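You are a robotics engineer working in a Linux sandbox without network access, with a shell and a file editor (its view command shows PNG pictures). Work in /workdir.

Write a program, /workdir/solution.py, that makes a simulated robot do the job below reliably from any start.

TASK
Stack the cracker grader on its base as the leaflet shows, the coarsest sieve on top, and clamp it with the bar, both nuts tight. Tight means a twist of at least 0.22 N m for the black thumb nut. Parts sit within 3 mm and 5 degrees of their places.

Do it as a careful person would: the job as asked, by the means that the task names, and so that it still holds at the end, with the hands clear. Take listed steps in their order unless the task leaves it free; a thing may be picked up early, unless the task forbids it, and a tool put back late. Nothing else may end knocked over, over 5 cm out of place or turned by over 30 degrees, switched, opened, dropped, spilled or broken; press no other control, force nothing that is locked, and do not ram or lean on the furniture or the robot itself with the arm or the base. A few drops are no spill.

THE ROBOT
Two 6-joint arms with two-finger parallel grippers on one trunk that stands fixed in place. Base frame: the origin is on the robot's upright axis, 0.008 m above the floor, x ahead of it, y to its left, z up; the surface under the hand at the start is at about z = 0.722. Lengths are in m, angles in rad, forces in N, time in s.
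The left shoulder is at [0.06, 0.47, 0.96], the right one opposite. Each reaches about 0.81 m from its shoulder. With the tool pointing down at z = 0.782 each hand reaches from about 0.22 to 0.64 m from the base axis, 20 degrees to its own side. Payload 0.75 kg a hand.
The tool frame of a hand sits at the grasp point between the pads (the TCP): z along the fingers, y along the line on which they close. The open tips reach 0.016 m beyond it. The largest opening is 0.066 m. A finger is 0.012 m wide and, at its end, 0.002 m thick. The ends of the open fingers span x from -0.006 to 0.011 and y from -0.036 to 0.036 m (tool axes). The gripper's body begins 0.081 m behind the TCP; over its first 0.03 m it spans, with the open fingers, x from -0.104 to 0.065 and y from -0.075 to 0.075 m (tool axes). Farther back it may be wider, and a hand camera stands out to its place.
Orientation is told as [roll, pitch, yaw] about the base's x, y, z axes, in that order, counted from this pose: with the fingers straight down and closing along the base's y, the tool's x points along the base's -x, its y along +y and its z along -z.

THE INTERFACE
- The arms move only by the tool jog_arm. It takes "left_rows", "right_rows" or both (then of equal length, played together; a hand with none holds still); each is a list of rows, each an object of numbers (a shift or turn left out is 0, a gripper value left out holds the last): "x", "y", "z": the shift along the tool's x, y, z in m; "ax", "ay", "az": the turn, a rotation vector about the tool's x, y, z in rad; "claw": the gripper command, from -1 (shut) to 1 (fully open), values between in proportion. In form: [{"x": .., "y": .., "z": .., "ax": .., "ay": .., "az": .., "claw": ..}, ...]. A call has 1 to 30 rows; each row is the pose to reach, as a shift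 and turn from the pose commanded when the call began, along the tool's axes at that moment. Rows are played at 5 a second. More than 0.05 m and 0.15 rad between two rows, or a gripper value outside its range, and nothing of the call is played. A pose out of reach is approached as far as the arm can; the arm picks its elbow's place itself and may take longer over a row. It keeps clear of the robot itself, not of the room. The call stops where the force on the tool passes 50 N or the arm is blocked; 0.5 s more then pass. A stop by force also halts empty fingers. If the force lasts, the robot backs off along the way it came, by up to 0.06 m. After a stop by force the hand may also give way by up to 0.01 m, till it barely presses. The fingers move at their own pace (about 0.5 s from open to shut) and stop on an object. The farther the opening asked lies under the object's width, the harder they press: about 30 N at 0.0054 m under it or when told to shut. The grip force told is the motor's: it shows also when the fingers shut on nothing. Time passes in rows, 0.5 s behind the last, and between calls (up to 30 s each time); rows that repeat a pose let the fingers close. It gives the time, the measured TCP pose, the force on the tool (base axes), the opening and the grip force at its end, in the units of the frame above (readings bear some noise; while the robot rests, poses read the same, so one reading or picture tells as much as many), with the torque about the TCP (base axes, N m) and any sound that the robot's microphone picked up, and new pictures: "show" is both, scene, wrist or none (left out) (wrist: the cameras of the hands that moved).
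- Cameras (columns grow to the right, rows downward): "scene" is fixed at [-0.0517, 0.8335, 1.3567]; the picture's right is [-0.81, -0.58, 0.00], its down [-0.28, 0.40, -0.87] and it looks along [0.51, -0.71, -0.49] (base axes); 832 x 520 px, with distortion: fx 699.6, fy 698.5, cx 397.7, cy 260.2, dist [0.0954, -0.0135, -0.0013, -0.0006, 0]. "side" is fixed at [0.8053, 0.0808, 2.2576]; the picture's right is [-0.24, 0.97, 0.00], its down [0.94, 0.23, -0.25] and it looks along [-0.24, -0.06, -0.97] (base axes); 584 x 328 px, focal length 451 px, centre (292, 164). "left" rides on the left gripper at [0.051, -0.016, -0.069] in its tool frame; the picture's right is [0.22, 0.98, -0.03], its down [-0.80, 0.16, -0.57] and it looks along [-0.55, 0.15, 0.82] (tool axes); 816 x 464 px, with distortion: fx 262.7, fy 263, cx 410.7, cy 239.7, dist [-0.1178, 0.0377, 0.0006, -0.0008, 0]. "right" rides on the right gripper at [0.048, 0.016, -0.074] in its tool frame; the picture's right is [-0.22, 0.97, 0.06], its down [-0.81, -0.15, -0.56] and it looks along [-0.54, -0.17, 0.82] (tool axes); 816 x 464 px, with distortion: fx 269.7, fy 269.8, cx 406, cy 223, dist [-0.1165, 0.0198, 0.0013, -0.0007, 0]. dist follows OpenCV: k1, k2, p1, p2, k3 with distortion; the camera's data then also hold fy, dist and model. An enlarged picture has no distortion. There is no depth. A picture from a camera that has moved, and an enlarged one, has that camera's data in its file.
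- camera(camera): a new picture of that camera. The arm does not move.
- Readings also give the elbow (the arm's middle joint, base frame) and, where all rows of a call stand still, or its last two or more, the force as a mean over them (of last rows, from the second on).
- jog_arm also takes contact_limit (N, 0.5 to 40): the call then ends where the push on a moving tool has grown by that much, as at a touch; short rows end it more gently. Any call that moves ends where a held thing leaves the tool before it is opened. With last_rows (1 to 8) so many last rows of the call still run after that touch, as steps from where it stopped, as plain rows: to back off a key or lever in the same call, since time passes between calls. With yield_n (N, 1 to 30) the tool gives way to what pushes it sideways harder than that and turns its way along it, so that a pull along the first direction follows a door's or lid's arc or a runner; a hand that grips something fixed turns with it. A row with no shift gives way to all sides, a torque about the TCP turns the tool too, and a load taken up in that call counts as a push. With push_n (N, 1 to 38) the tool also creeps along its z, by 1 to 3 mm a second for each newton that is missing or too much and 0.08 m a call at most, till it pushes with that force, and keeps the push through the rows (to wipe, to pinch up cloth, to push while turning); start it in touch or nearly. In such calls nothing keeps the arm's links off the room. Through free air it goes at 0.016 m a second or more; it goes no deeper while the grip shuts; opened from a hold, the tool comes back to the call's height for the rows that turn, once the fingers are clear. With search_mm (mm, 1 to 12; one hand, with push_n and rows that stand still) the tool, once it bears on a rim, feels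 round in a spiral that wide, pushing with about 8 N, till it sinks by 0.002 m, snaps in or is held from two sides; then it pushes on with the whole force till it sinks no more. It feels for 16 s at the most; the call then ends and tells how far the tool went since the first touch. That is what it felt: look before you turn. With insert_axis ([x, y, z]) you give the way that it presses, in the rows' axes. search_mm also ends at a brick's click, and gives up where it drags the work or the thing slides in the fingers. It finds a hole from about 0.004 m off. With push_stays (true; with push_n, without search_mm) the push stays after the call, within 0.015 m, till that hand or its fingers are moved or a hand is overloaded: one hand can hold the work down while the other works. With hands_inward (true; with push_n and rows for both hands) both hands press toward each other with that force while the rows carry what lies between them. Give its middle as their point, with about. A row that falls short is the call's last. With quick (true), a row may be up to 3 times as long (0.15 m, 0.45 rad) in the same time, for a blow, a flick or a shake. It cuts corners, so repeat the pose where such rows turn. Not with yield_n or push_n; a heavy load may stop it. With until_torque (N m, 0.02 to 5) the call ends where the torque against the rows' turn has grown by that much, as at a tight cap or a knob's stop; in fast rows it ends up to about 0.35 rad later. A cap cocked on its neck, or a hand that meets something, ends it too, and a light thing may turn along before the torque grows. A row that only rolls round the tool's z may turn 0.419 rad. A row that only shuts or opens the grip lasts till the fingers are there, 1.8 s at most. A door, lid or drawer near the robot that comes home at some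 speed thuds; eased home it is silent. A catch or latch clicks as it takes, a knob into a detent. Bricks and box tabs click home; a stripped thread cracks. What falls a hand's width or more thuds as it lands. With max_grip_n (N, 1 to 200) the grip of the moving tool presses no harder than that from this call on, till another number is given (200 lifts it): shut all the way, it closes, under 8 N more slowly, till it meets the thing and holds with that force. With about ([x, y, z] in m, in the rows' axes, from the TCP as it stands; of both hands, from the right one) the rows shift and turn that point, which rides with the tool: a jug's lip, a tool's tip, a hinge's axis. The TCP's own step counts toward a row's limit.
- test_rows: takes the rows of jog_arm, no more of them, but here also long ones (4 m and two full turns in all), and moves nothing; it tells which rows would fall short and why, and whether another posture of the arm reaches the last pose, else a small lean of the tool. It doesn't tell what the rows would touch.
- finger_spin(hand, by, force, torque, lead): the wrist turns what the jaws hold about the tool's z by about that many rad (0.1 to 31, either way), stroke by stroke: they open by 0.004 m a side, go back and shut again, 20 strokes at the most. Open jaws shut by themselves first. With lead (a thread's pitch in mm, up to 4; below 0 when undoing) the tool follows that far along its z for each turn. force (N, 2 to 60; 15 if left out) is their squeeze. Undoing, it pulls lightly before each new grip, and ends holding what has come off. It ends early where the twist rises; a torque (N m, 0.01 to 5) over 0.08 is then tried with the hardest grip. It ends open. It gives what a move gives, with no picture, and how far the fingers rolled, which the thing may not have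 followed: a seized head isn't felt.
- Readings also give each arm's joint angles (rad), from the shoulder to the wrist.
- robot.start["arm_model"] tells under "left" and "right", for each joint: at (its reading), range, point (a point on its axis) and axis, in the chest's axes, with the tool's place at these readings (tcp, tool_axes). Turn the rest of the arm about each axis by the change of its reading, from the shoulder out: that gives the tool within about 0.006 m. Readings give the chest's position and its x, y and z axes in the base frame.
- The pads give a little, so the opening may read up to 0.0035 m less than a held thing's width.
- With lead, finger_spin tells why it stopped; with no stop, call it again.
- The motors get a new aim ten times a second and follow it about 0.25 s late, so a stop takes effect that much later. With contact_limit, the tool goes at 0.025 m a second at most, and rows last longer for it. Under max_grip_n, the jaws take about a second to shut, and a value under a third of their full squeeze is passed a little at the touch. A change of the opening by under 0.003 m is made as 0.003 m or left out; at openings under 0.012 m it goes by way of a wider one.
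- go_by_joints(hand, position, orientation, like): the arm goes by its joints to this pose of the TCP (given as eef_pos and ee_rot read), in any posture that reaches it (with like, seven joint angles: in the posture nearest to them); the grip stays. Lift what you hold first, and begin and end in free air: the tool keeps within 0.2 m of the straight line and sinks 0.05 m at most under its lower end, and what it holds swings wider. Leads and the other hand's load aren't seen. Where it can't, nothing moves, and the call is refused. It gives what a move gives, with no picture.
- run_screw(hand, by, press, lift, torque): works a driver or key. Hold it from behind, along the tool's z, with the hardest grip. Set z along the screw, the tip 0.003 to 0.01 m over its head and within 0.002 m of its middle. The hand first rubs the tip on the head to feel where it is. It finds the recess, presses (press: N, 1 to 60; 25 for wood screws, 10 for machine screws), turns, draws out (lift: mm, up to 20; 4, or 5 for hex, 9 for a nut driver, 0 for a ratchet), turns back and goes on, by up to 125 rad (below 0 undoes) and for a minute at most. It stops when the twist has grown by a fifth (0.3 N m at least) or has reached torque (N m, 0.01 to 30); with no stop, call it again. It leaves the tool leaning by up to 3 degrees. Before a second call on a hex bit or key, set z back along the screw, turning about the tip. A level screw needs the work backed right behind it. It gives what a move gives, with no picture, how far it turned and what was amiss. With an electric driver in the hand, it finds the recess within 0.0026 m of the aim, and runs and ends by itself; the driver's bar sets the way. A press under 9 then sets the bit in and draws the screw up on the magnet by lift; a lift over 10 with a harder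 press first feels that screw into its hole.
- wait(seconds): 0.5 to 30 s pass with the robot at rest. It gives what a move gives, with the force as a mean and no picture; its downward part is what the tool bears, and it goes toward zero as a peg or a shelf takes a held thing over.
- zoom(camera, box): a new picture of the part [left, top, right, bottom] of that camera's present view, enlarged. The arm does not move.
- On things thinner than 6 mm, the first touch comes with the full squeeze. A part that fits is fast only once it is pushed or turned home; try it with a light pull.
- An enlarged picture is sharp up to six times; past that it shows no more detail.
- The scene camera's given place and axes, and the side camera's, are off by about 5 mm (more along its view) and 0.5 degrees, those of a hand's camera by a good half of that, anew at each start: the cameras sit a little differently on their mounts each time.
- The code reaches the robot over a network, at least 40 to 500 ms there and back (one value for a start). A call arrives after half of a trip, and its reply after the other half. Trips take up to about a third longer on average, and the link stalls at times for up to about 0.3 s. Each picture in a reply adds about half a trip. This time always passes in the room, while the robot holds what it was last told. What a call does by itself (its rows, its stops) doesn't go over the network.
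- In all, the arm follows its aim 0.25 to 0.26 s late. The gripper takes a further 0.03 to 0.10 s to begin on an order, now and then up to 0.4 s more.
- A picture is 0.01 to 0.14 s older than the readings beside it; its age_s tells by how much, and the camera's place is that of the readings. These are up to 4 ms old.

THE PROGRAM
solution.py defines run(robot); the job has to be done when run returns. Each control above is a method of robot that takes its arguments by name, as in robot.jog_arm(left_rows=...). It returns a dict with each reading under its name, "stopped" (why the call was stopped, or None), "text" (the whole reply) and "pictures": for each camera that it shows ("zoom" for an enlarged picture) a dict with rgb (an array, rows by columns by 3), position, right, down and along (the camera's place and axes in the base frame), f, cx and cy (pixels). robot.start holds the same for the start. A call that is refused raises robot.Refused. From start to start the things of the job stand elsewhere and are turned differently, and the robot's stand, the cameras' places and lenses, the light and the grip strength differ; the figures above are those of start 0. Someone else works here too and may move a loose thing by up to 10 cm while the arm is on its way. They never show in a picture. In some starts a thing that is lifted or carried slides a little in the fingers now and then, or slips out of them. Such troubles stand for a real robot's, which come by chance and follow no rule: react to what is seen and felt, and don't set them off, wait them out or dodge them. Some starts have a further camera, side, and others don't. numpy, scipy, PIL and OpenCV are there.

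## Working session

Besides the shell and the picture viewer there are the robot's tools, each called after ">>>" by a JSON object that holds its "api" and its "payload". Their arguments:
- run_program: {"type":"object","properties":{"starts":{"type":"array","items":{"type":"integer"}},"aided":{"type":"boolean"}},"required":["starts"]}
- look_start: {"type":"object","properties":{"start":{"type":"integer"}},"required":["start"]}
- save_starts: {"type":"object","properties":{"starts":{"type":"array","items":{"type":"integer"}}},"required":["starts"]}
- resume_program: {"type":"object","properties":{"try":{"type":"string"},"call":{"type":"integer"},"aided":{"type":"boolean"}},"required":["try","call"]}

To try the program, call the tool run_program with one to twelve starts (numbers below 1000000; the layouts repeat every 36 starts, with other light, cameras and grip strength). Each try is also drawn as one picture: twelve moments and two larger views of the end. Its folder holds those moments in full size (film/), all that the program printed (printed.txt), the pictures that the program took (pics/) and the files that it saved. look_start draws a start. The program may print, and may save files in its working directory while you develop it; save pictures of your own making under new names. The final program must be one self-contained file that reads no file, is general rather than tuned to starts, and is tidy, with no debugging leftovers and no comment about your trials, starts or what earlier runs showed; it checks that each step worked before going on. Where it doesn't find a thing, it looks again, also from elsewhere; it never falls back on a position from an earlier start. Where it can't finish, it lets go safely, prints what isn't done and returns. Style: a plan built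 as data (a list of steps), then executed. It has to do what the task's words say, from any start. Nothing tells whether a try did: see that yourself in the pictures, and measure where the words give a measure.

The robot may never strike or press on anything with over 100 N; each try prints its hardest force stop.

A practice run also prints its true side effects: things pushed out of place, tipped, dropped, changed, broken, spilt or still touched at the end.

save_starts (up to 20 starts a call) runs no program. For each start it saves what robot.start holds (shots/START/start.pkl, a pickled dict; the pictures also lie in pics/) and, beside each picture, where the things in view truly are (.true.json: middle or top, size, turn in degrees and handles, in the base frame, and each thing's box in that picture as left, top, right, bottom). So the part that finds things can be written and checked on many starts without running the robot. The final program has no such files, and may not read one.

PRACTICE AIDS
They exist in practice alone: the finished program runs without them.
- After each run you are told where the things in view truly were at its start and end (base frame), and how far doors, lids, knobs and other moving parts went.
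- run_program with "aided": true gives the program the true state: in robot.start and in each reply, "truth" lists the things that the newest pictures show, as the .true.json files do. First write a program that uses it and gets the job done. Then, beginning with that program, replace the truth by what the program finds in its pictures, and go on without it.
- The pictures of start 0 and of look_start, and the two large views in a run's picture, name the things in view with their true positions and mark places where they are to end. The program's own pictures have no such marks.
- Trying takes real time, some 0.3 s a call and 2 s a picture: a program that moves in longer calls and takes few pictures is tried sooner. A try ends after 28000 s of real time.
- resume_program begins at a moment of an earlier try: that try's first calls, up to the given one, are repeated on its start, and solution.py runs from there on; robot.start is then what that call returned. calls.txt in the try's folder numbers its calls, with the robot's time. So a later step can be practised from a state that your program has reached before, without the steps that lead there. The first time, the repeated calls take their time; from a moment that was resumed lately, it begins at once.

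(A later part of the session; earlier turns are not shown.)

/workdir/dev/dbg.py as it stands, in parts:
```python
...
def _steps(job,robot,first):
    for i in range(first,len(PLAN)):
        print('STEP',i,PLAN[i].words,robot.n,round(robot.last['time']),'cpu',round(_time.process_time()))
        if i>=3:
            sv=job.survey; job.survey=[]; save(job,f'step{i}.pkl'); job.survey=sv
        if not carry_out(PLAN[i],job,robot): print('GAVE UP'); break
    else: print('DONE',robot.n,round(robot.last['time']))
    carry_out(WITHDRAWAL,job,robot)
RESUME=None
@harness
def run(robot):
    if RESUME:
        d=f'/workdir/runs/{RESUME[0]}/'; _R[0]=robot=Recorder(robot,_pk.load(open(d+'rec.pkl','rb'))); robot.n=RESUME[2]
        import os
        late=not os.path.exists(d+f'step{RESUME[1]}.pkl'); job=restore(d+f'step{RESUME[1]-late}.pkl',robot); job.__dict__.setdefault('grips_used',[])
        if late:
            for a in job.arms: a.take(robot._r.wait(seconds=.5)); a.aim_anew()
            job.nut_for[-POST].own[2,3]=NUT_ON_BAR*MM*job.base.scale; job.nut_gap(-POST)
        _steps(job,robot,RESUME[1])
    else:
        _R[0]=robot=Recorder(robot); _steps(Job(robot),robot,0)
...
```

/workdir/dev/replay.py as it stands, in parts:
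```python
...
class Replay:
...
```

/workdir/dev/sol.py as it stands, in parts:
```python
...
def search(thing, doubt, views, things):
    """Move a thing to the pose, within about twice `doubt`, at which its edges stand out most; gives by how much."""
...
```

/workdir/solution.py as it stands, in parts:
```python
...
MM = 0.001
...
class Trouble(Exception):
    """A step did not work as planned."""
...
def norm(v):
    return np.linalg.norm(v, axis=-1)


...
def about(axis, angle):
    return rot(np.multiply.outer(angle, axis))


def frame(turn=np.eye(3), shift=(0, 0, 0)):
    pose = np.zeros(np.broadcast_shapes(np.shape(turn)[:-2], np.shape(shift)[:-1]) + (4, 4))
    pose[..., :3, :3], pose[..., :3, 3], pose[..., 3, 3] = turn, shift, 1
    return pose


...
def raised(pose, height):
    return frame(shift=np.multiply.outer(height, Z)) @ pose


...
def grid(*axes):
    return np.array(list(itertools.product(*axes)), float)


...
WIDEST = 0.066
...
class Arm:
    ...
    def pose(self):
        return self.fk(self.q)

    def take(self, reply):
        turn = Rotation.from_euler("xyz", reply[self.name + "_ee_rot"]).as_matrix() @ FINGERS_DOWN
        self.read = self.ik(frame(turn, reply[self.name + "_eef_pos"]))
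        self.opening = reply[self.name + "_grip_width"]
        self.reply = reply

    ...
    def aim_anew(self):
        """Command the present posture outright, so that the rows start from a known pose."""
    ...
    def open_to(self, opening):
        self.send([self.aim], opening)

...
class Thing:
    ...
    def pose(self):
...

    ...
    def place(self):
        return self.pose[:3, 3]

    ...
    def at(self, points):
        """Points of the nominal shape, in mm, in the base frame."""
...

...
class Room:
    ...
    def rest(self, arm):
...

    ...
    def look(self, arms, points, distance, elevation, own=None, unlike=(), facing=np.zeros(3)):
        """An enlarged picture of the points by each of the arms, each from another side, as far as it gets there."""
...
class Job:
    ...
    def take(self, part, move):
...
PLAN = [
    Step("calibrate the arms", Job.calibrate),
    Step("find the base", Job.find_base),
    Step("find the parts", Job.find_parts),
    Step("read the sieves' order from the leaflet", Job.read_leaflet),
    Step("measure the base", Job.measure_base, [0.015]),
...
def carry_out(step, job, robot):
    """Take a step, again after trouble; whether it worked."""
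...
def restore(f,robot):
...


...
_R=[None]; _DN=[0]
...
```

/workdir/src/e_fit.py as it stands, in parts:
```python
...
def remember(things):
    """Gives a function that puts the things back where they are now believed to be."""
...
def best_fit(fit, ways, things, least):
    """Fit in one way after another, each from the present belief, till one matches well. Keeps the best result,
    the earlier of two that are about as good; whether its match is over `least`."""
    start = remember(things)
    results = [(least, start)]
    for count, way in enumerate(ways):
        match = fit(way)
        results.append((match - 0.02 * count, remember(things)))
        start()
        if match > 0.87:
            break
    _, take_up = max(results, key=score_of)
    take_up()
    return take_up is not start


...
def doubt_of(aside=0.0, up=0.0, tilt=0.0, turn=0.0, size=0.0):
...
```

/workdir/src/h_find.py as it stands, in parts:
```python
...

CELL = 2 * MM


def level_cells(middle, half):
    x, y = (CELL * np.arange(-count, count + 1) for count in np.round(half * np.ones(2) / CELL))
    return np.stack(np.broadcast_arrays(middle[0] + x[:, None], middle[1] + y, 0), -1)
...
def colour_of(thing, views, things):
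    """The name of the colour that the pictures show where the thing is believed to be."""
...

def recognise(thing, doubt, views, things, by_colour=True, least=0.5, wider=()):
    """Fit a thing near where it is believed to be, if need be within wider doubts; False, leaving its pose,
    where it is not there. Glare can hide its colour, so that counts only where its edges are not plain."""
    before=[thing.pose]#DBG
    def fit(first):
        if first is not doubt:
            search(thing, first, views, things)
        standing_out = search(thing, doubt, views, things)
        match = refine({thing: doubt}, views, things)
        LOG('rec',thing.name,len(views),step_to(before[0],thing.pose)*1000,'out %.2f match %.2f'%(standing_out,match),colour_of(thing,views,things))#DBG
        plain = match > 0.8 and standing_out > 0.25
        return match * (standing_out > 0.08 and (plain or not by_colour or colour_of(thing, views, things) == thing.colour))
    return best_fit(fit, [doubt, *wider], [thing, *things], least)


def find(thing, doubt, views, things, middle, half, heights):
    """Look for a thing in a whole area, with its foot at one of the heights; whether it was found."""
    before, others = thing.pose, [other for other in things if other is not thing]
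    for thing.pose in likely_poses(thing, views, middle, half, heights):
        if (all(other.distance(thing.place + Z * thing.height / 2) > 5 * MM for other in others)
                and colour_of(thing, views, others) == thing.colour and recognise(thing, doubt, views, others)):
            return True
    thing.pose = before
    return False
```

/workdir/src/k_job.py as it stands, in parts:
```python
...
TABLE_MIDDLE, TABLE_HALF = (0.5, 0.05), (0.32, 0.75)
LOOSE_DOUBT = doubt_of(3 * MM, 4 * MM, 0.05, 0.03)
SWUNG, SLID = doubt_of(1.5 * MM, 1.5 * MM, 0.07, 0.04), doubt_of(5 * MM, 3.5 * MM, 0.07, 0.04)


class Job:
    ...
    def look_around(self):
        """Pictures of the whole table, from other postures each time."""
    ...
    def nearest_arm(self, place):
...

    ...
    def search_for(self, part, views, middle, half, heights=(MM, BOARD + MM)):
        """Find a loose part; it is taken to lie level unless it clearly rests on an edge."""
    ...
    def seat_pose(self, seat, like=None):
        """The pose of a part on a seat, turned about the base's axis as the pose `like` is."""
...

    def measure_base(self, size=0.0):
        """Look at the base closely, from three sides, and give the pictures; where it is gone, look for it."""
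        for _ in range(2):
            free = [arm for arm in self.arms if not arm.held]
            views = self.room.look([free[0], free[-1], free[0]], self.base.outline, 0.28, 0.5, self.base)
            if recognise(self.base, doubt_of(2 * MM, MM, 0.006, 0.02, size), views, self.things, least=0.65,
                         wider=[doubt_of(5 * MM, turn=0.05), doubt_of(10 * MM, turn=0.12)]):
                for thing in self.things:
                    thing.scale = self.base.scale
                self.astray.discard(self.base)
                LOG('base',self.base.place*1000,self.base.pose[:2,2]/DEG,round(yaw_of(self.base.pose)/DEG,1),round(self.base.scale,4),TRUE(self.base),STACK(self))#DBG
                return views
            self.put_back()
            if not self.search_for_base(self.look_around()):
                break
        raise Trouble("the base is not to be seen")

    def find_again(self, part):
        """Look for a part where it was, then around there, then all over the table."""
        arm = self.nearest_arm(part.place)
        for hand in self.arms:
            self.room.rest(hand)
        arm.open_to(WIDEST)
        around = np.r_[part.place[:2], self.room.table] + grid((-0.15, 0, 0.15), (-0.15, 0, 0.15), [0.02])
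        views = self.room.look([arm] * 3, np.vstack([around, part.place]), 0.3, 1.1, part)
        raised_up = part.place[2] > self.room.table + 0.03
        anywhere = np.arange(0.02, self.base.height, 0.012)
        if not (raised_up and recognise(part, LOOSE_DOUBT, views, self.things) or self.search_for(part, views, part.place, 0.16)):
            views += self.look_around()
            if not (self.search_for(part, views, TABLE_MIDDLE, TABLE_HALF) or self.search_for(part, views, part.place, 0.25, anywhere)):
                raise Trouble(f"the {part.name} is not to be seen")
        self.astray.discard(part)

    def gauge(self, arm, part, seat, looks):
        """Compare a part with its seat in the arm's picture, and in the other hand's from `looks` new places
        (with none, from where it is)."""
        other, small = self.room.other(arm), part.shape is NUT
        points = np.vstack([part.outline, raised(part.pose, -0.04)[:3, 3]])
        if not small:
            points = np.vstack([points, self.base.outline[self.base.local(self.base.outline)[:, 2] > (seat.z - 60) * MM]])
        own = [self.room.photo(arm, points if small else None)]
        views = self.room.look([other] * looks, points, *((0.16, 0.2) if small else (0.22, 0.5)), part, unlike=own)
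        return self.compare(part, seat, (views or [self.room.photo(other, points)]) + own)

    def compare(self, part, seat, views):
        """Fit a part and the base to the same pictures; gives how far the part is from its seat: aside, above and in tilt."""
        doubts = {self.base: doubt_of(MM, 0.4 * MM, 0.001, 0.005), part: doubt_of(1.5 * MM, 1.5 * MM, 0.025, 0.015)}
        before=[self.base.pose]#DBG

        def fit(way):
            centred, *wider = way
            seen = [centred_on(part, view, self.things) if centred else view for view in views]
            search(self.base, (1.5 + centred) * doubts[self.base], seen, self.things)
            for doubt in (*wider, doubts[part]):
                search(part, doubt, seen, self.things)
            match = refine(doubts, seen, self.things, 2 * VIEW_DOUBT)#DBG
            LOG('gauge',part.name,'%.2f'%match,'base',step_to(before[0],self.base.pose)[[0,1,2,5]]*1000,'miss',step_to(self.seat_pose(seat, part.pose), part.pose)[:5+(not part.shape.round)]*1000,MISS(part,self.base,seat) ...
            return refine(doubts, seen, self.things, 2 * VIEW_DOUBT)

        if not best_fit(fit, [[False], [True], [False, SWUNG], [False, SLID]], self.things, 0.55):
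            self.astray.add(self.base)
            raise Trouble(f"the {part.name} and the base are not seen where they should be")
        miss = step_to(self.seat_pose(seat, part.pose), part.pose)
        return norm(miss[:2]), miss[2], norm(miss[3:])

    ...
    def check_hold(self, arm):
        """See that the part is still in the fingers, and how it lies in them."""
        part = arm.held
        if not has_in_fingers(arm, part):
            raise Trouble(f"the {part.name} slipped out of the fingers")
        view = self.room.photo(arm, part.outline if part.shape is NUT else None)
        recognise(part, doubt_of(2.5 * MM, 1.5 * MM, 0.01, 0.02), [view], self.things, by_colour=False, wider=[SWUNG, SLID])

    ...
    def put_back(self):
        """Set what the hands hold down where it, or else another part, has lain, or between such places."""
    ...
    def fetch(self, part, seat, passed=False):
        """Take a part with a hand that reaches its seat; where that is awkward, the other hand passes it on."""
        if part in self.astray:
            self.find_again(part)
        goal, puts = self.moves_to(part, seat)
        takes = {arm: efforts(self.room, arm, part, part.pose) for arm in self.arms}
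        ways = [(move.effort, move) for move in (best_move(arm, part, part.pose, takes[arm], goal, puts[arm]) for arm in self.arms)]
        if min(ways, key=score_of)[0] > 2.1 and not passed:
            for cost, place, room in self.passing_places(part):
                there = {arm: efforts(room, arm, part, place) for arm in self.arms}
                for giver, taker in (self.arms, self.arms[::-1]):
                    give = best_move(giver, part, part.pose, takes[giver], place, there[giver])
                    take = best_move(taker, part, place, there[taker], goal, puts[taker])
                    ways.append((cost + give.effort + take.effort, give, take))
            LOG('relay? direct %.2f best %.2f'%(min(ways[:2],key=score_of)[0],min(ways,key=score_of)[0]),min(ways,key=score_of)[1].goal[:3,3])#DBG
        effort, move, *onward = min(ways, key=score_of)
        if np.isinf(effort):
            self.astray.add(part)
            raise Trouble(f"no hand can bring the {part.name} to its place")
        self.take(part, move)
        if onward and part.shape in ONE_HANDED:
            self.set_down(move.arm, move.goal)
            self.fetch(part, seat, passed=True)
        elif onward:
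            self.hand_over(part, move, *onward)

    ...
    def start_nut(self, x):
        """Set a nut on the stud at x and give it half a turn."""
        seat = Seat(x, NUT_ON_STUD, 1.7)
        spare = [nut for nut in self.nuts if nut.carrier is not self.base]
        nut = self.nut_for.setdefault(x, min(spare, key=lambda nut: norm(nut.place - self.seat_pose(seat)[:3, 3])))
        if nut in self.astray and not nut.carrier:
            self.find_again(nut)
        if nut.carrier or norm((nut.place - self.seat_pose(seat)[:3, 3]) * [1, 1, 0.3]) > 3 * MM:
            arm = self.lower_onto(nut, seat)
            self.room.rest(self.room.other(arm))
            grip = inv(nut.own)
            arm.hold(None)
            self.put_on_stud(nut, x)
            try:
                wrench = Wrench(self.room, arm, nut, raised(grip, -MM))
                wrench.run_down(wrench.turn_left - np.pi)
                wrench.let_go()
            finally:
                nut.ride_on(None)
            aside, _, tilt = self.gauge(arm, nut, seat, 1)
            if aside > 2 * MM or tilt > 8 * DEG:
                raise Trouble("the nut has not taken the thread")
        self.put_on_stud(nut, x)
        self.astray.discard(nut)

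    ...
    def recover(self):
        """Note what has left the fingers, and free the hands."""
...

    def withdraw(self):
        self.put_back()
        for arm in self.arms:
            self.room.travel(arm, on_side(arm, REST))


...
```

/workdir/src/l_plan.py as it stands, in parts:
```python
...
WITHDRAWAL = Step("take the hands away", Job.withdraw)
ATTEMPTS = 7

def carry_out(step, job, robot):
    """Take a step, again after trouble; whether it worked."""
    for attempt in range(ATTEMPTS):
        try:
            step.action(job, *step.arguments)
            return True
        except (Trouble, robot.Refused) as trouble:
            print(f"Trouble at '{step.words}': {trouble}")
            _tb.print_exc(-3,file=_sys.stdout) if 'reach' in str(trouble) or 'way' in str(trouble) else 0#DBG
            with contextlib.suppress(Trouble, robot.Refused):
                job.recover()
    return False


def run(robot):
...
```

```bash
cd /workdir && cat > dev/t41.py <<'EOF'
# t41.py GLOB: the last strokes of each tightening: hand deg/nut deg(twist)
import glob,re,sys,numpy as np
for f in sorted(glob.glob(f'/workdir/runs/{sys.argv[1]}/log.txt')):
    S=[];ang=0;y0=None;lean=0
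    for l in open(f):
        if m:=re.search(r'wrench.*lean (\d+)',l): lean=m[1]; ang=0
        if m:=re.search(r'swing (\S+) left \S+ open (\S+) T (\S+).* y(\S+) t\d+\) T.* y(\S+) t',l):
            a=float(m[1]); y=float(m[4])-float(m[5])
            if float(m[2])<34 and y0 is not None: S.append('%d/%d'%(round(np.degrees(a-ang)),(y0-y+90)%360-90))
            ang,y0=a,y
        if m:=re.search(r' twist (\S+)',l): S[-1]+='(%d)'%round(float(m[1])*100)
        if 'tightened' in l: print(f.split('start')[1][:4],'L'+lean,*S[-5:]); S=[]; y0=None
EOF
python3 dev/t41.py '03[68]_*'
```

```text
1687 L7 13/13 13/13 13/12 13/12(45) 5/2(48)
1687 L0 13/13 13/13 13/11(25) 9/6(40) 6/2(52)
1724 L0 13/13 13/12 13/12 13/12(45) 5/3(55)
1724 L23 13/13 13/13 13/12(13) 13/13(33) 7/5(47)
1761 L0 13/13 13/12 13/12(18) 10/8(44) 6/3(48)
1761 L0 13/13 13/12 13/13(23) 9/7(36) 6/5(38)
1766 L30 10/10(5) 13/13 13/7 13/9(34) 7/2(35)
1766 L0 13/7(31) 7/0(18) 7/0(16) 13/0(50) 5/2(54)
1803 L8 13/13 13/13 13/12 13/12(29) 8/4(37)
1843 L30 13/13 7/7 13/12 13/13(40) 6/4(52)
1843 L22 13/14 13/12 13/13 13/12(26) 9/7(48)
1876 L43 13/13 13/13 13/13 13/12(46) 5/4(48)
1876 L0 13/13 13/13 13/12 13/13(32) 7/6(36)
1913 L0 13/13 13/13 13/12 13/12(36) 6/2(44)
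1913 L30 13/13 13/12 13/13 13/13(28) 8/7(56)
1972 L0 13/13 13/12 13/13(19) 10/7(36) 6/4(43)
1972 L37 13/13 13/10(19) 9/0(4) 13/5(45) 5/3(45)
2005 L0 13/13 13/12 13/9 13/6(34) 7/5(46)
2005 L23 13/13 13/12 13/13(12) 13/10(34) 7/4(43)
2045 L1 13/13 13/13 13/12(10) 13/10(44) 6/2(42)
2045 L1 13/12 13/13 13/13 13/12(37) 7/4(36)
2068 L31 13/13 13/13 13/12(10) 10/8(30) 7/7(39)
2068 L23 13/13 13/14 13/12(20) 9/9(37) 7/5(49)
2091 L7 6/0(26) 6/-1(12) 13/1(24) 9/-1(30) 8/0(12)Traceback (most recent call last):
  File "/workdir/dev/t41.py", line 11, in <module>
    if m:=re.search(r' twist (\S+)',l): S[-1]+='(%d)'%round(float(m[1])*100)
                                        ~^^^^
IndexError: list index out of range
```

```bash
cd /workdir && python3 - <<'EOF'
p='src/e_fit.py'; s=open(p).read()
s=s.replace('''    """Fit in one way after another, each from the present belief, till one matches well. Keeps the best result,
    the earlier of two that are about as good; whether its match is over `least`."""''','''    """Fit in one way after another, each from the present belief, till one matches well. Keeps the best result,
    or the first if that is about as good; whether its match is over `least`."""''')
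s=s.replace('''        match = fit(way)
        results.append((match - 0.02 * count, remember(things)))''','''        match = fit(*way)
        results.append((match - 0.025 * bool(count), remember(things)))''')
open(p,'w').write(s)
p='src/h_find.py'; s=open(p).read()
s=s.replace('''def recognise(thing, doubt, views, things, by_colour=True, least=0.5, wider=()):
    """Fit a thing near where it is believed to be, if need be within wider doubts; False, leaving its pose,
    where it is not there. Glare can hide its colour, so that counts only where its edges are not plain."""
    before=[thing.pose]#DBG
    def fit(first):
        if first is not doubt:
            search(thing, first, views, things)
''','''def recognise(thing, doubt, views, things, by_colour=True, least=0.5, guesses=()):
    """Fit a thing near where it is believed to be, if need be also from other guesses; False, leaving its pose,
    where it is not there. Glare can hide its colour, so that counts only where its edges are not plain."""
    before=[thing.pose]#DBG
    def fit(guess):
        follow_guess(thing, guess, views, things)
''')
s=s.replace("best_fit(fit, [doubt, *wider], [thing, *things], least)","best_fit(fit, zip([None, *guesses]), [thing, *things], least)")
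s=s.replace('''def recognise(''','''def follow_guess(thing, guess, views, things):
    """Search for a thing around a guess, if there is one."""
    if guess:
        thing.pose = guess.pose
        search(thing, guess.doubt, views, things)


def slips(part):
    """Guesses at how a part has slipped; in a hand it swings most easily about the line on which the fingers close."""
    swung = []
    if isinstance(part.carrier, Arm):
        turns = about(part.carrier.pose[:3, 1], np.outer([0.06, 0.12, 0.18, 0.25], [1, -1]).ravel())
        swung = frame(turns, part.pivot) @ frame(shift=-part.pivot) @ part.pose
    return [Guess(part.pose, doubt_of(1.5 * MM, 1.5 * MM, 0.07, 0.04)),
            *(Guess(pose, doubt_of(MM, MM, 0.025, 0.01)) for pose in swung),
            Guess(part.pose, doubt_of(5 * MM, 3.5 * MM, 0.07, 0.04))]


def recognise(''')
s=s.replace('''CELL = 2 * MM
''','''CELL = 2 * MM
CLEAR_MATCH = 0.65

Guess = namedtuple("Guess", "pose doubt")
''')
s=s.replace('''                and colour_of(thing, views, others) == thing.colour and recognise(thing, doubt, views, others)):''','''                and colour_of(thing, views, others) == thing.colour
                and recognise(thing, doubt, views, others, least=CLEAR_MATCH)):''')
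open(p,'w').write(s)
p='src/k_job.py'; s=open(p).read()
s=s.replace('''SWUNG, SLID = doubt_of(1.5 * MM, 1.5 * MM, 0.07, 0.04), doubt_of(5 * MM, 3.5 * MM, 0.07, 0.04)
''','')
s=s.replace('''            if recognise(self.base, doubt_of(2 * MM, MM, 0.006, 0.02, size), views, self.things, least=0.65,
                         wider=[doubt_of(5 * MM, turn=0.05), doubt_of(10 * MM, turn=0.12)]):
''','''            doubt = doubt_of(2 * MM, MM, 0.006, 0.02, size)
            pushed = [Guess(self.base.pose, doubt_of(by * MM, turn=0.011 * by)) for by in (5, 10)]
            if recognise(self.base, doubt, views, self.things, least=CLEAR_MATCH, guesses=pushed):
''')
s=s.replace('''        def fit(way):
            centred, *wider = way
''','''        def fit(centred, guess=None):
''')
s=s.replace('''            for doubt in (*wider, doubts[part]):
                search(part, doubt, seen, self.things)
''','''            follow_guess(part, guess, seen, self.things)
            search(part, doubts[part], seen, self.things)
''')
s=s.replace("[[False], [True], [False, SWUNG], [False, SLID]], self.things, 0.55)","[[False], [True]] + [[False, guess] for guess in slips(part)], self.things, 0.6)")
s=s.replace("wider=[SWUNG, SLID])","guesses=slips(part))")
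a=s.index('    def find_again'); b=s.index('    def gauge')
s=s[:a]+'''    def find_on_stack(self, part, seat):
        """Whether a part that was near the base is seen on it: where it was, on its seat, or anywhere else."""
        if norm((part.place - self.base.place)[:2]) > 0.17:
            return False
        points = self.base.at(grid((-100, 0, 100), (-70, 0, 70), (seat.z + 5, seat.z + 35)))
        views = self.room.look([*self.arms, self.nearest_arm(part.place)], points, 0.3, 0.7, part)
        seated = [Guess(raised(self.seat_pose(seat), share * seat.entry * MM), LOOSE_DOUBT) for share in (0, 0.5, 1)]
        return (recognise(part, LOOSE_DOUBT, views, self.things, least=CLEAR_MATCH, guesses=seated)
                or self.search_for(part, views, self.base.place, 0.12, np.arange(0.04, self.base.height + 0.01, 0.008)))

    def find_on_table(self, part):
        """Whether a part is seen around where it was, or else anywhere on the table."""
        around = np.r_[part.place[:2], self.room.table] + grid((-0.15, 0, 0.15), (-0.15, 0, 0.15), [0.02])
        views = self.room.look([self.nearest_arm(part.place)] * 3, around, 0.3, 1.1, part)
        if self.search_for(part, views, part.place, 0.16):
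            return True
        views += self.look_around()
        return (self.search_for(part, views, TABLE_MIDDLE, TABLE_HALF)
                or self.search_for(part, views, part.place, 0.25, np.arange(0.02, self.base.height, 0.012)))

    def find_again(self, part, seat):
        for arm in self.arms:
            self.room.rest(arm)
            arm.open_to(WIDEST)
        if not (self.find_on_stack(part, seat) or self.find_on_table(part)):
            self.astray.add(self.base)
            raise Trouble(f"the {part.name} is not to be seen")
        self.astray.discard(part)

'''+s[b:]
s=s.replace('self.find_again(part)','self.find_again(part, seat)').replace('self.find_again(nut)','self.find_again(nut, seat)')
open(p,'w').write(s)
EOF
cat > dev/t42.py <<'EOF'
# t42.py RUN STEP LASTCALL: replay a run with the present sources
import sys,os
sys.path.insert(0,'/workdir/dev')
from replay import *
name=sys.argv[1]; S=int(sys.argv[2]); last=int(sys.argv[3]); os.chdir('/tmp')
R=Replay(name); exec(open('/workdir/solution.py').read())
R.n=int([l for l in open(f'/workdir/runs/{name}/log.txt') if l.startswith(f'STEP {S} ')][0].split()[-4])
def NOTE(*a): pass
_L=LOG
def LOG(*a):
    if R.n>last: sys.exit()
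    if R.n>=int((sys.argv+[0])[4]): _L(*a)
_R[0]=R; job=restore(f'/workdir/runs/{name}/step{S}.pkl',R)
if os.environ.get('PATCH'): exec(os.environ['PATCH'])
for st in PLAN[S:]:
    if not carry_out(st,job,R): break
EOF
dev/mk; PATCH="
_s=open('/workdir/runs/038_start2388/solution.py').read(); _a=_s.index('    def find_again'); exec('if 1:\n'+_s[_a:_s.index('    def gauge')]); Job.find_again=lambda s,p,seat: find_again(s,p)" python3 dev/t42.py 038_start2388 10 330 286 2>&1 | cut -c1-150 | grep -v -E "near|down" | tail -30
```

```text
Trouble at 'lay the bar over the studs': the right arm stopped: stopped in row 22 (right hand): the held thing left the tool; the commanded pose is no
  286 501 rec bar 3 [-0.9 -0.3 -3.4 4.2 16.8 13.7] out 0.50 match 0.95 pale
  286 501 found bar [373.1 -126.7 738.4] 0.0 T(370 -127 746 y90 t180)
  286 501 relay? direct 2.70 best 2.70 [0.38 0.08 0.93]
  286 501 take bar right effort 2.70 lean 42
  290 514 rec bar 1 [-0.4 -0.7 1.7 0. 0. 1.8] out 0.48 match 0.86 pale
  293 518 rec bar 1 [-0.13 0.75 -0.32 0. 0. 0.51] out 0.36 match 0.94 pale
  295 520 around bar [0.6 0.2 0.1 0.5 -5.2 -1. ]
  296 521 shut 27.2
  298 523 rec bar 1 [0.5 0.9 -0.3 1.8 -2.6 1.3] out 0.37 match 0.93 pale
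  301 536 rec bar 1 [-0.3 -3.2 1.7 0.2 0.7 -49.4] out 0.06 match 0.73 pale
  301 536 rec bar 1 [-1.1 2.1 3.5 31.5 -123.9 12.2] out 0.14 match 0.32 pale
  301 536 rec bar 1 [0.1 -1.1 0.3 5.5 73.7 -17.7] out 0.12 match 0.81 pale
  301 536 rec bar 1 [-1.1 1.3 1.6 18.1 -105.2 -1.7] out 0.14 match 0.40 pale
  301 536 rec bar 1 [-1.5 0.6 -5.7 29.6 145.9 -2.2] out 0.44 match 0.93 pale
replay diverged at 303: camera vs go_by_joints
```

```bash
cd /workdir && python3 - <<'EOF'
import glob,re,collections,numpy as np
D=collections.defaultdict(dict)
for f in glob.glob('runs/03[68]_*/log.txt'):
    for l in open(f):
        if m:=re.search(r'(\d+) \d+ gauge (.*?) (\S+) base',l):
            k=(f[14:18],m[1]); d=D[m[2].split()[-1]]; d[k]=max(d.get(k,0),float(m[3]))
        if m:=re.search(r'(\d+) \d+ rec base ([13]) .*match (\S+)',l):
            k=(f[14:18],m[1]); d=D['base'+m[2]]; d[k]=max(d.get(k,0),float(m[3]))
for k,d in D.items(): print(k,len(d),' '.join('%.2f:%s_%s'%(v,*kk) for v,kk in sorted((v,kk) for kk,v in d.items())[:7]))
EOF
```

```text
base3 63 0.87:1761_542 0.88:1766_60 0.89:1876_577 0.89:2314_550 0.90:1761_687 0.91:1972_479 0.91:2124_756
pan 63 0.81:1687_144 0.81:1687_153 0.81:1972_118 0.82:1724_92 0.82:1913_91 0.82:2124_94 0.83:1766_101
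sieve 189 0.77:2277_234 0.77:2351_248 0.78:1876_242 0.78:2277_212 0.80:1843_196 0.80:2124_186 0.80:2351_204
lid 74 0.73:1687_353 0.77:2091_289 0.78:1687_346 0.78:2314_331 0.79:1724_248 0.79:1724_253 0.80:1913_297
bar 69 0.62:2388_339 0.66:2388_307 0.66:2388_329 0.77:1724_306 0.78:1761_336 0.79:2240_334 0.81:1761_285
nut 159 0.80:2091_368 0.83:1803_351 0.88:1761_547 0.88:2091_380 0.88:2314_602 0.89:1876_454 0.89:2068_364
base1 183 0.83:1972_398 0.83:1972_412 0.83:2091_589 0.84:2091_602 0.85:2277_450 0.86:1766_533 0.86:2045_382
```

```bash
cd /workdir && python3 - <<'EOF'
p='src/h_find.py'; s=open(p).read()
s=s.replace('CLEAR_MATCH = 0.65','CLEAR_MATCH = 0.67'); open(p,'w').write(s)
p='src/k_job.py'; s=open(p).read()
s=s.replace("slips(part)], self.things, 0.6)","slips(part)], self.things, CLEAR_MATCH)")
s=s.replace('''    def withdraw(self):
        self.put_back()
''','''    def withdraw(self):
        """Set down what is in the hands, and take them away."""
        self.put_back()
''')
open(p,'w').write(s)
p='src/l_plan.py'; s=open(p).read()
s=s.replace('ATTEMPTS = 7','ATTEMPTS = 9')
s=s.replace('''"""Take a step, again after trouble; whether it worked."""''','''"""Take a step, again after trouble, and every third time afresh with empty hands; whether it worked."""''')
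s=s.replace('''                job.recover()
''','''                job.recover()
                if attempt % 3 == 2:
                    job.withdraw()
''')
open(p,'w').write(s)
EOF
dev/mk; dev/lg 038_start2240 | grep -B8 -A8 "^Trouble" | cut -c1-130; dev/lg 038_start2124 | grep -B7 -A3 "^Trouble" | cut -c1-130
```

```text
 339 650 gauge bar 0.82 base [-0.05 -0.24 -0.07 0.66] miss [0.4 0.5 -0.1 1.6 -2.9 6. ] TM(0 0 -0.1 t0)
 339 650 gauge bar 0.82 base [-0.11 -0.3 -0.07 0.75] miss [0.4 0.5 -0.1 1.1 -0.6 6.1] TM(0 0 -0.1 t0)
 339 650 fitted bar T(447 14 827 y-79 t0 s0.932) p(0.9 1.3|0 0) f(1.0 1.1|0 1) m(1.4 1.3|0 0) c(-1.4 0.4|-1 0) l(-1.0 0.1|-1 -1) b
STEP 11 start the first nut 339 650 cpu 126
 339 650 take nut right effort 1.78 lean 37
 343 667 rec nut 1 [0.87 0.63 0.23 0. 0. 0. ] out 0.51 match 0.99 black
 346 671 rec nut 1 [0.01 0.12 0.17 0. 0. 0. ] out 0.45 match 0.92 black
 352 679 around nut [3.5 1.8 4. 12.2 -6.3 3.8]
Trouble at 'start the first nut': the fingers do not get around the nut
 366 713 rec nut 3 [-0.2 -0.6 -1.7 11.8 -10.2 0. ] out 0.48 match 0.99 black
 366 713 found nut [323. -303.7 731.1] 0.0 T(323 -302 737 y-86 t0)
 366 713 take nut right effort 1.78 lean 37
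 369 722 rec nut 1 [0.26 0.74 0.54 0. 0. 0. ] out 0.50 match 0.99 black
 372 727 rec nut 1 [0.09 -0.06 -0.1 0. 0. 0. ] out 0.45 match 0.93 black
 376 732 around nut [0.1 -0.2 -0.3 6.2 -0.2 -5.4]
 377 734 shut 26.6
 379 736 rec nut 1 [0.2 0.4 -0.2 2.7 -1.5 0. ] out 0.48 match 0.97 black
 255 513 down [1.7 0.5 7.3]
 256 514 down [1.1 1. 5.2]
 257 516 down [0.7 0.6 4. ]
 258 517 down [0.2 -0.2 3.5]
 259 518 down [0.1 0.55 0.29]
 261 518 gauge lid 0.93 base [0.15 -0.04 0.07 0.01] miss [-0.5 0.2 1.2 3. 3. ] TM(0 1 1.4 t0)
 266 524 gauge lid 0.91 base [-0.05 0.14 0.15 0.21] miss [-1.2 1.8 -0.5 7.2 -1. ] TM(0 2 0.4 t0)
Trouble at 'put the lid on': the lid does not sit right
 270 531 take lid left effort 0.70 lean 30
 273 534 rec lid 1 [0.16 -0.3 0.41 0. 0. 0. ] out 0.43 match 0.96 black
 277 540 rec lid 1 [0.17 -0.16 -0.23 0. 0. 0. ] out 0.36 match 0.93 black
```

```bash
cd /workdir && python3 - <<'EOF'
p='dev/dbg.py'; s=open(p).read()
s=s.replace("        _steps(job,robot,RESUME[1])","        exec(AFTER)\n        _steps(job,robot,RESUME[1])").replace("RESUME=None\n","RESUME=None\nAFTER=''\n")
open(p,'w').write(s)
EOF
dev/mk 038_start2388 10; python3 - <<'EOF'
p='/workdir/solution.py'; s=open(p).read()
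s=s.replace("AFTER=''","AFTER='''\nfor a in job.arms: a.take(robot._r.wait(seconds=.5)); a.aim_anew()\njob.bar.pose=frame(shift=job.base.place); job.astray.add(job.bar); job.recover()'''")
open(p,'w').write(s)
EOF
```

```text
resume 038_start2388 call 260
```

>>> {"api": "resume_program", "payload": {"try": "038_start2388", "call": 343, "aided": true}}

```text
start 2388: the simulator could not run this start; take another
```

```bash
cd /workdir && dev/lg 039_start2388 | head -14 | cut -c1-140; dev/sm 039 130
```

```text
STEP 10 lay the bar over the studs 266 600 cpu 1
 277 630 rec bar 3 [2.3 -1. 2.6 -1.1 -66.6 2.7] out 0.49 match 0.00 pale
 277 630 rec bar 3 [-0.4 -0.5 197. -1.5 -0.5 49.9] out 0.44 match 0.98 pale
 277 630 fitted bar T(373 80 843 y3 t0 s1.070) p(0.6 0.2|1 0) f(0.5 -0.1|0 -1) m(0.4 1.5|0 0) c(0.1 1.5|0 1) l(-0.3 0.1|0 0) b(-0.2 -0.0|0 -
STEP 11 start the first nut 277 630 cpu 2
 281 640 relay? direct 2.71 best 1.45 [0.33 0.08 0.94]
 281 640 take nut right effort 0.58 lean 22
 284 659 rec nut 1 [-0.3 -1.5 0.3 0. 0. 0. ] out 0.01 match 0.24 pale
Trouble at 'start the first nut': the nut is not where it was
 299 688 rec nut 3 [0.1 -0.8 -2.9 3.2 0.4 0. ] out 0.45 match 0.98 black
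 299 688 found nut [466.2 -208.6 738.8] 0.0 T(463 -209 747 y-10 t0)
 303 698 relay? direct 2.73 best 1.47 [0.33 0.08 0.94]
 303 698 take nut right effort 0.59 lean 22
 306 717 rec nut 1 [-0.37 -0.15 0.16 0. 0. 0. ] out 0.49 match 0.98 black
== 039_start2388  
Trouble at 'start the first nut': the nut is not where it wastail: cannot open '/workdir/runs/039_start2388/calls.txt' for reading: No such file or directory
tail: cannot open '/workdir/runs/039_start2388/calls.txt' for reading: No such file or directory
```

```bash
cd /workdir && ls && ls src dev && wc -l src/* && cat dev/mk && cat dev/build.py
```

```text
__pycache__
cache
dev
pics
runs
shots
solution.py
src
start0
dev:
__pycache__
ba.py
build.py
cal_all.py
dbg.py
design.py
draw.py
dump.py
dv
ed.py
exp.py
exp2.py
exp3.py
exp_nut.py
fitk.py
gather.py
k.pkl
k2.pkl
kin.py
lg
m1.png
m2.png
meas.py
mk
mont.py
off.py
plot.py
rec.py
replay.py
sm
sol.py
state_at.py
t10.py
t11.py
t12.py
t13.py
t14.py
t15.py
t2.py
t20.py
t21.py
t22.py
t23.py
t24.py
t25.py
t26.py
t27.py
t28.py
t29.py
t3.py
t30.py
t31.py
t32.py
t33.py
t34.py
t35.py
t36.py
t37.py
t38.py
t39.py
t4.py
t40.py
t41.py
t42.py
t5.py
t6.py
t7.py
t8.py
t9.py
tab.py
tools.py
tools_old.py
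trace.py
track.py
v008.pkl

src:
a_geometry.py
b_arm.py
c_view.py
d_shapes.py
e_fit.py
f_room.py
g_grip.py
h_find.py
i_leaflet.py
j_wrench.py
k_job.py
l_plan.py
   105 src/a_geometry.py
   218 src/b_arm.py
   200 src/c_view.py
   174 src/d_shapes.py
   166 src/e_fit.py
   150 src/f_room.py
    73 src/g_grip.py
   108 src/h_find.py
    47 src/i_leaflet.py
   106 src/j_wrench.py
   598 src/k_job.py
    48 src/l_plan.py
  1993 total
#!/bin/bash
# mk [run step]  -> solution.py with harness; prints the call to resume from
cd /workdir; python3 dev/build.py dev/rec.py dev/tools.py dev/dbg.py
if [ -n "$1" ]; then n=$(grep "^STEP $2 " runs/$1/log.txt | awk '{print $(NF-3)}'); sed -i "s/^RESUME=None/RESUME=('$1',$2,$n)/" solution.py; echo resume $1 call $n; fi
python3 -m py_compile solution.py
import glob
def source(dbg=True):
    s='\n\n'.join(open(f).read().rstrip('\n')+'\n' for f in sorted(glob.glob('/workdir/src/*.py')))
    return s if dbg else ''.join(l for l in s.splitlines(True) if not l.rstrip().endswith('#DBG'))
if __name__=='__main__':
    import sys
    s=source('-' not in sys.argv); open('/workdir/dev/sol.py','w').write(s)
    if len(sys.argv)>1:
        for f in sys.argv[1:]:
            if f!='-': s+='\n\n'+open(f).read()
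        open('/workdir/solution.py','w').write(s)
```

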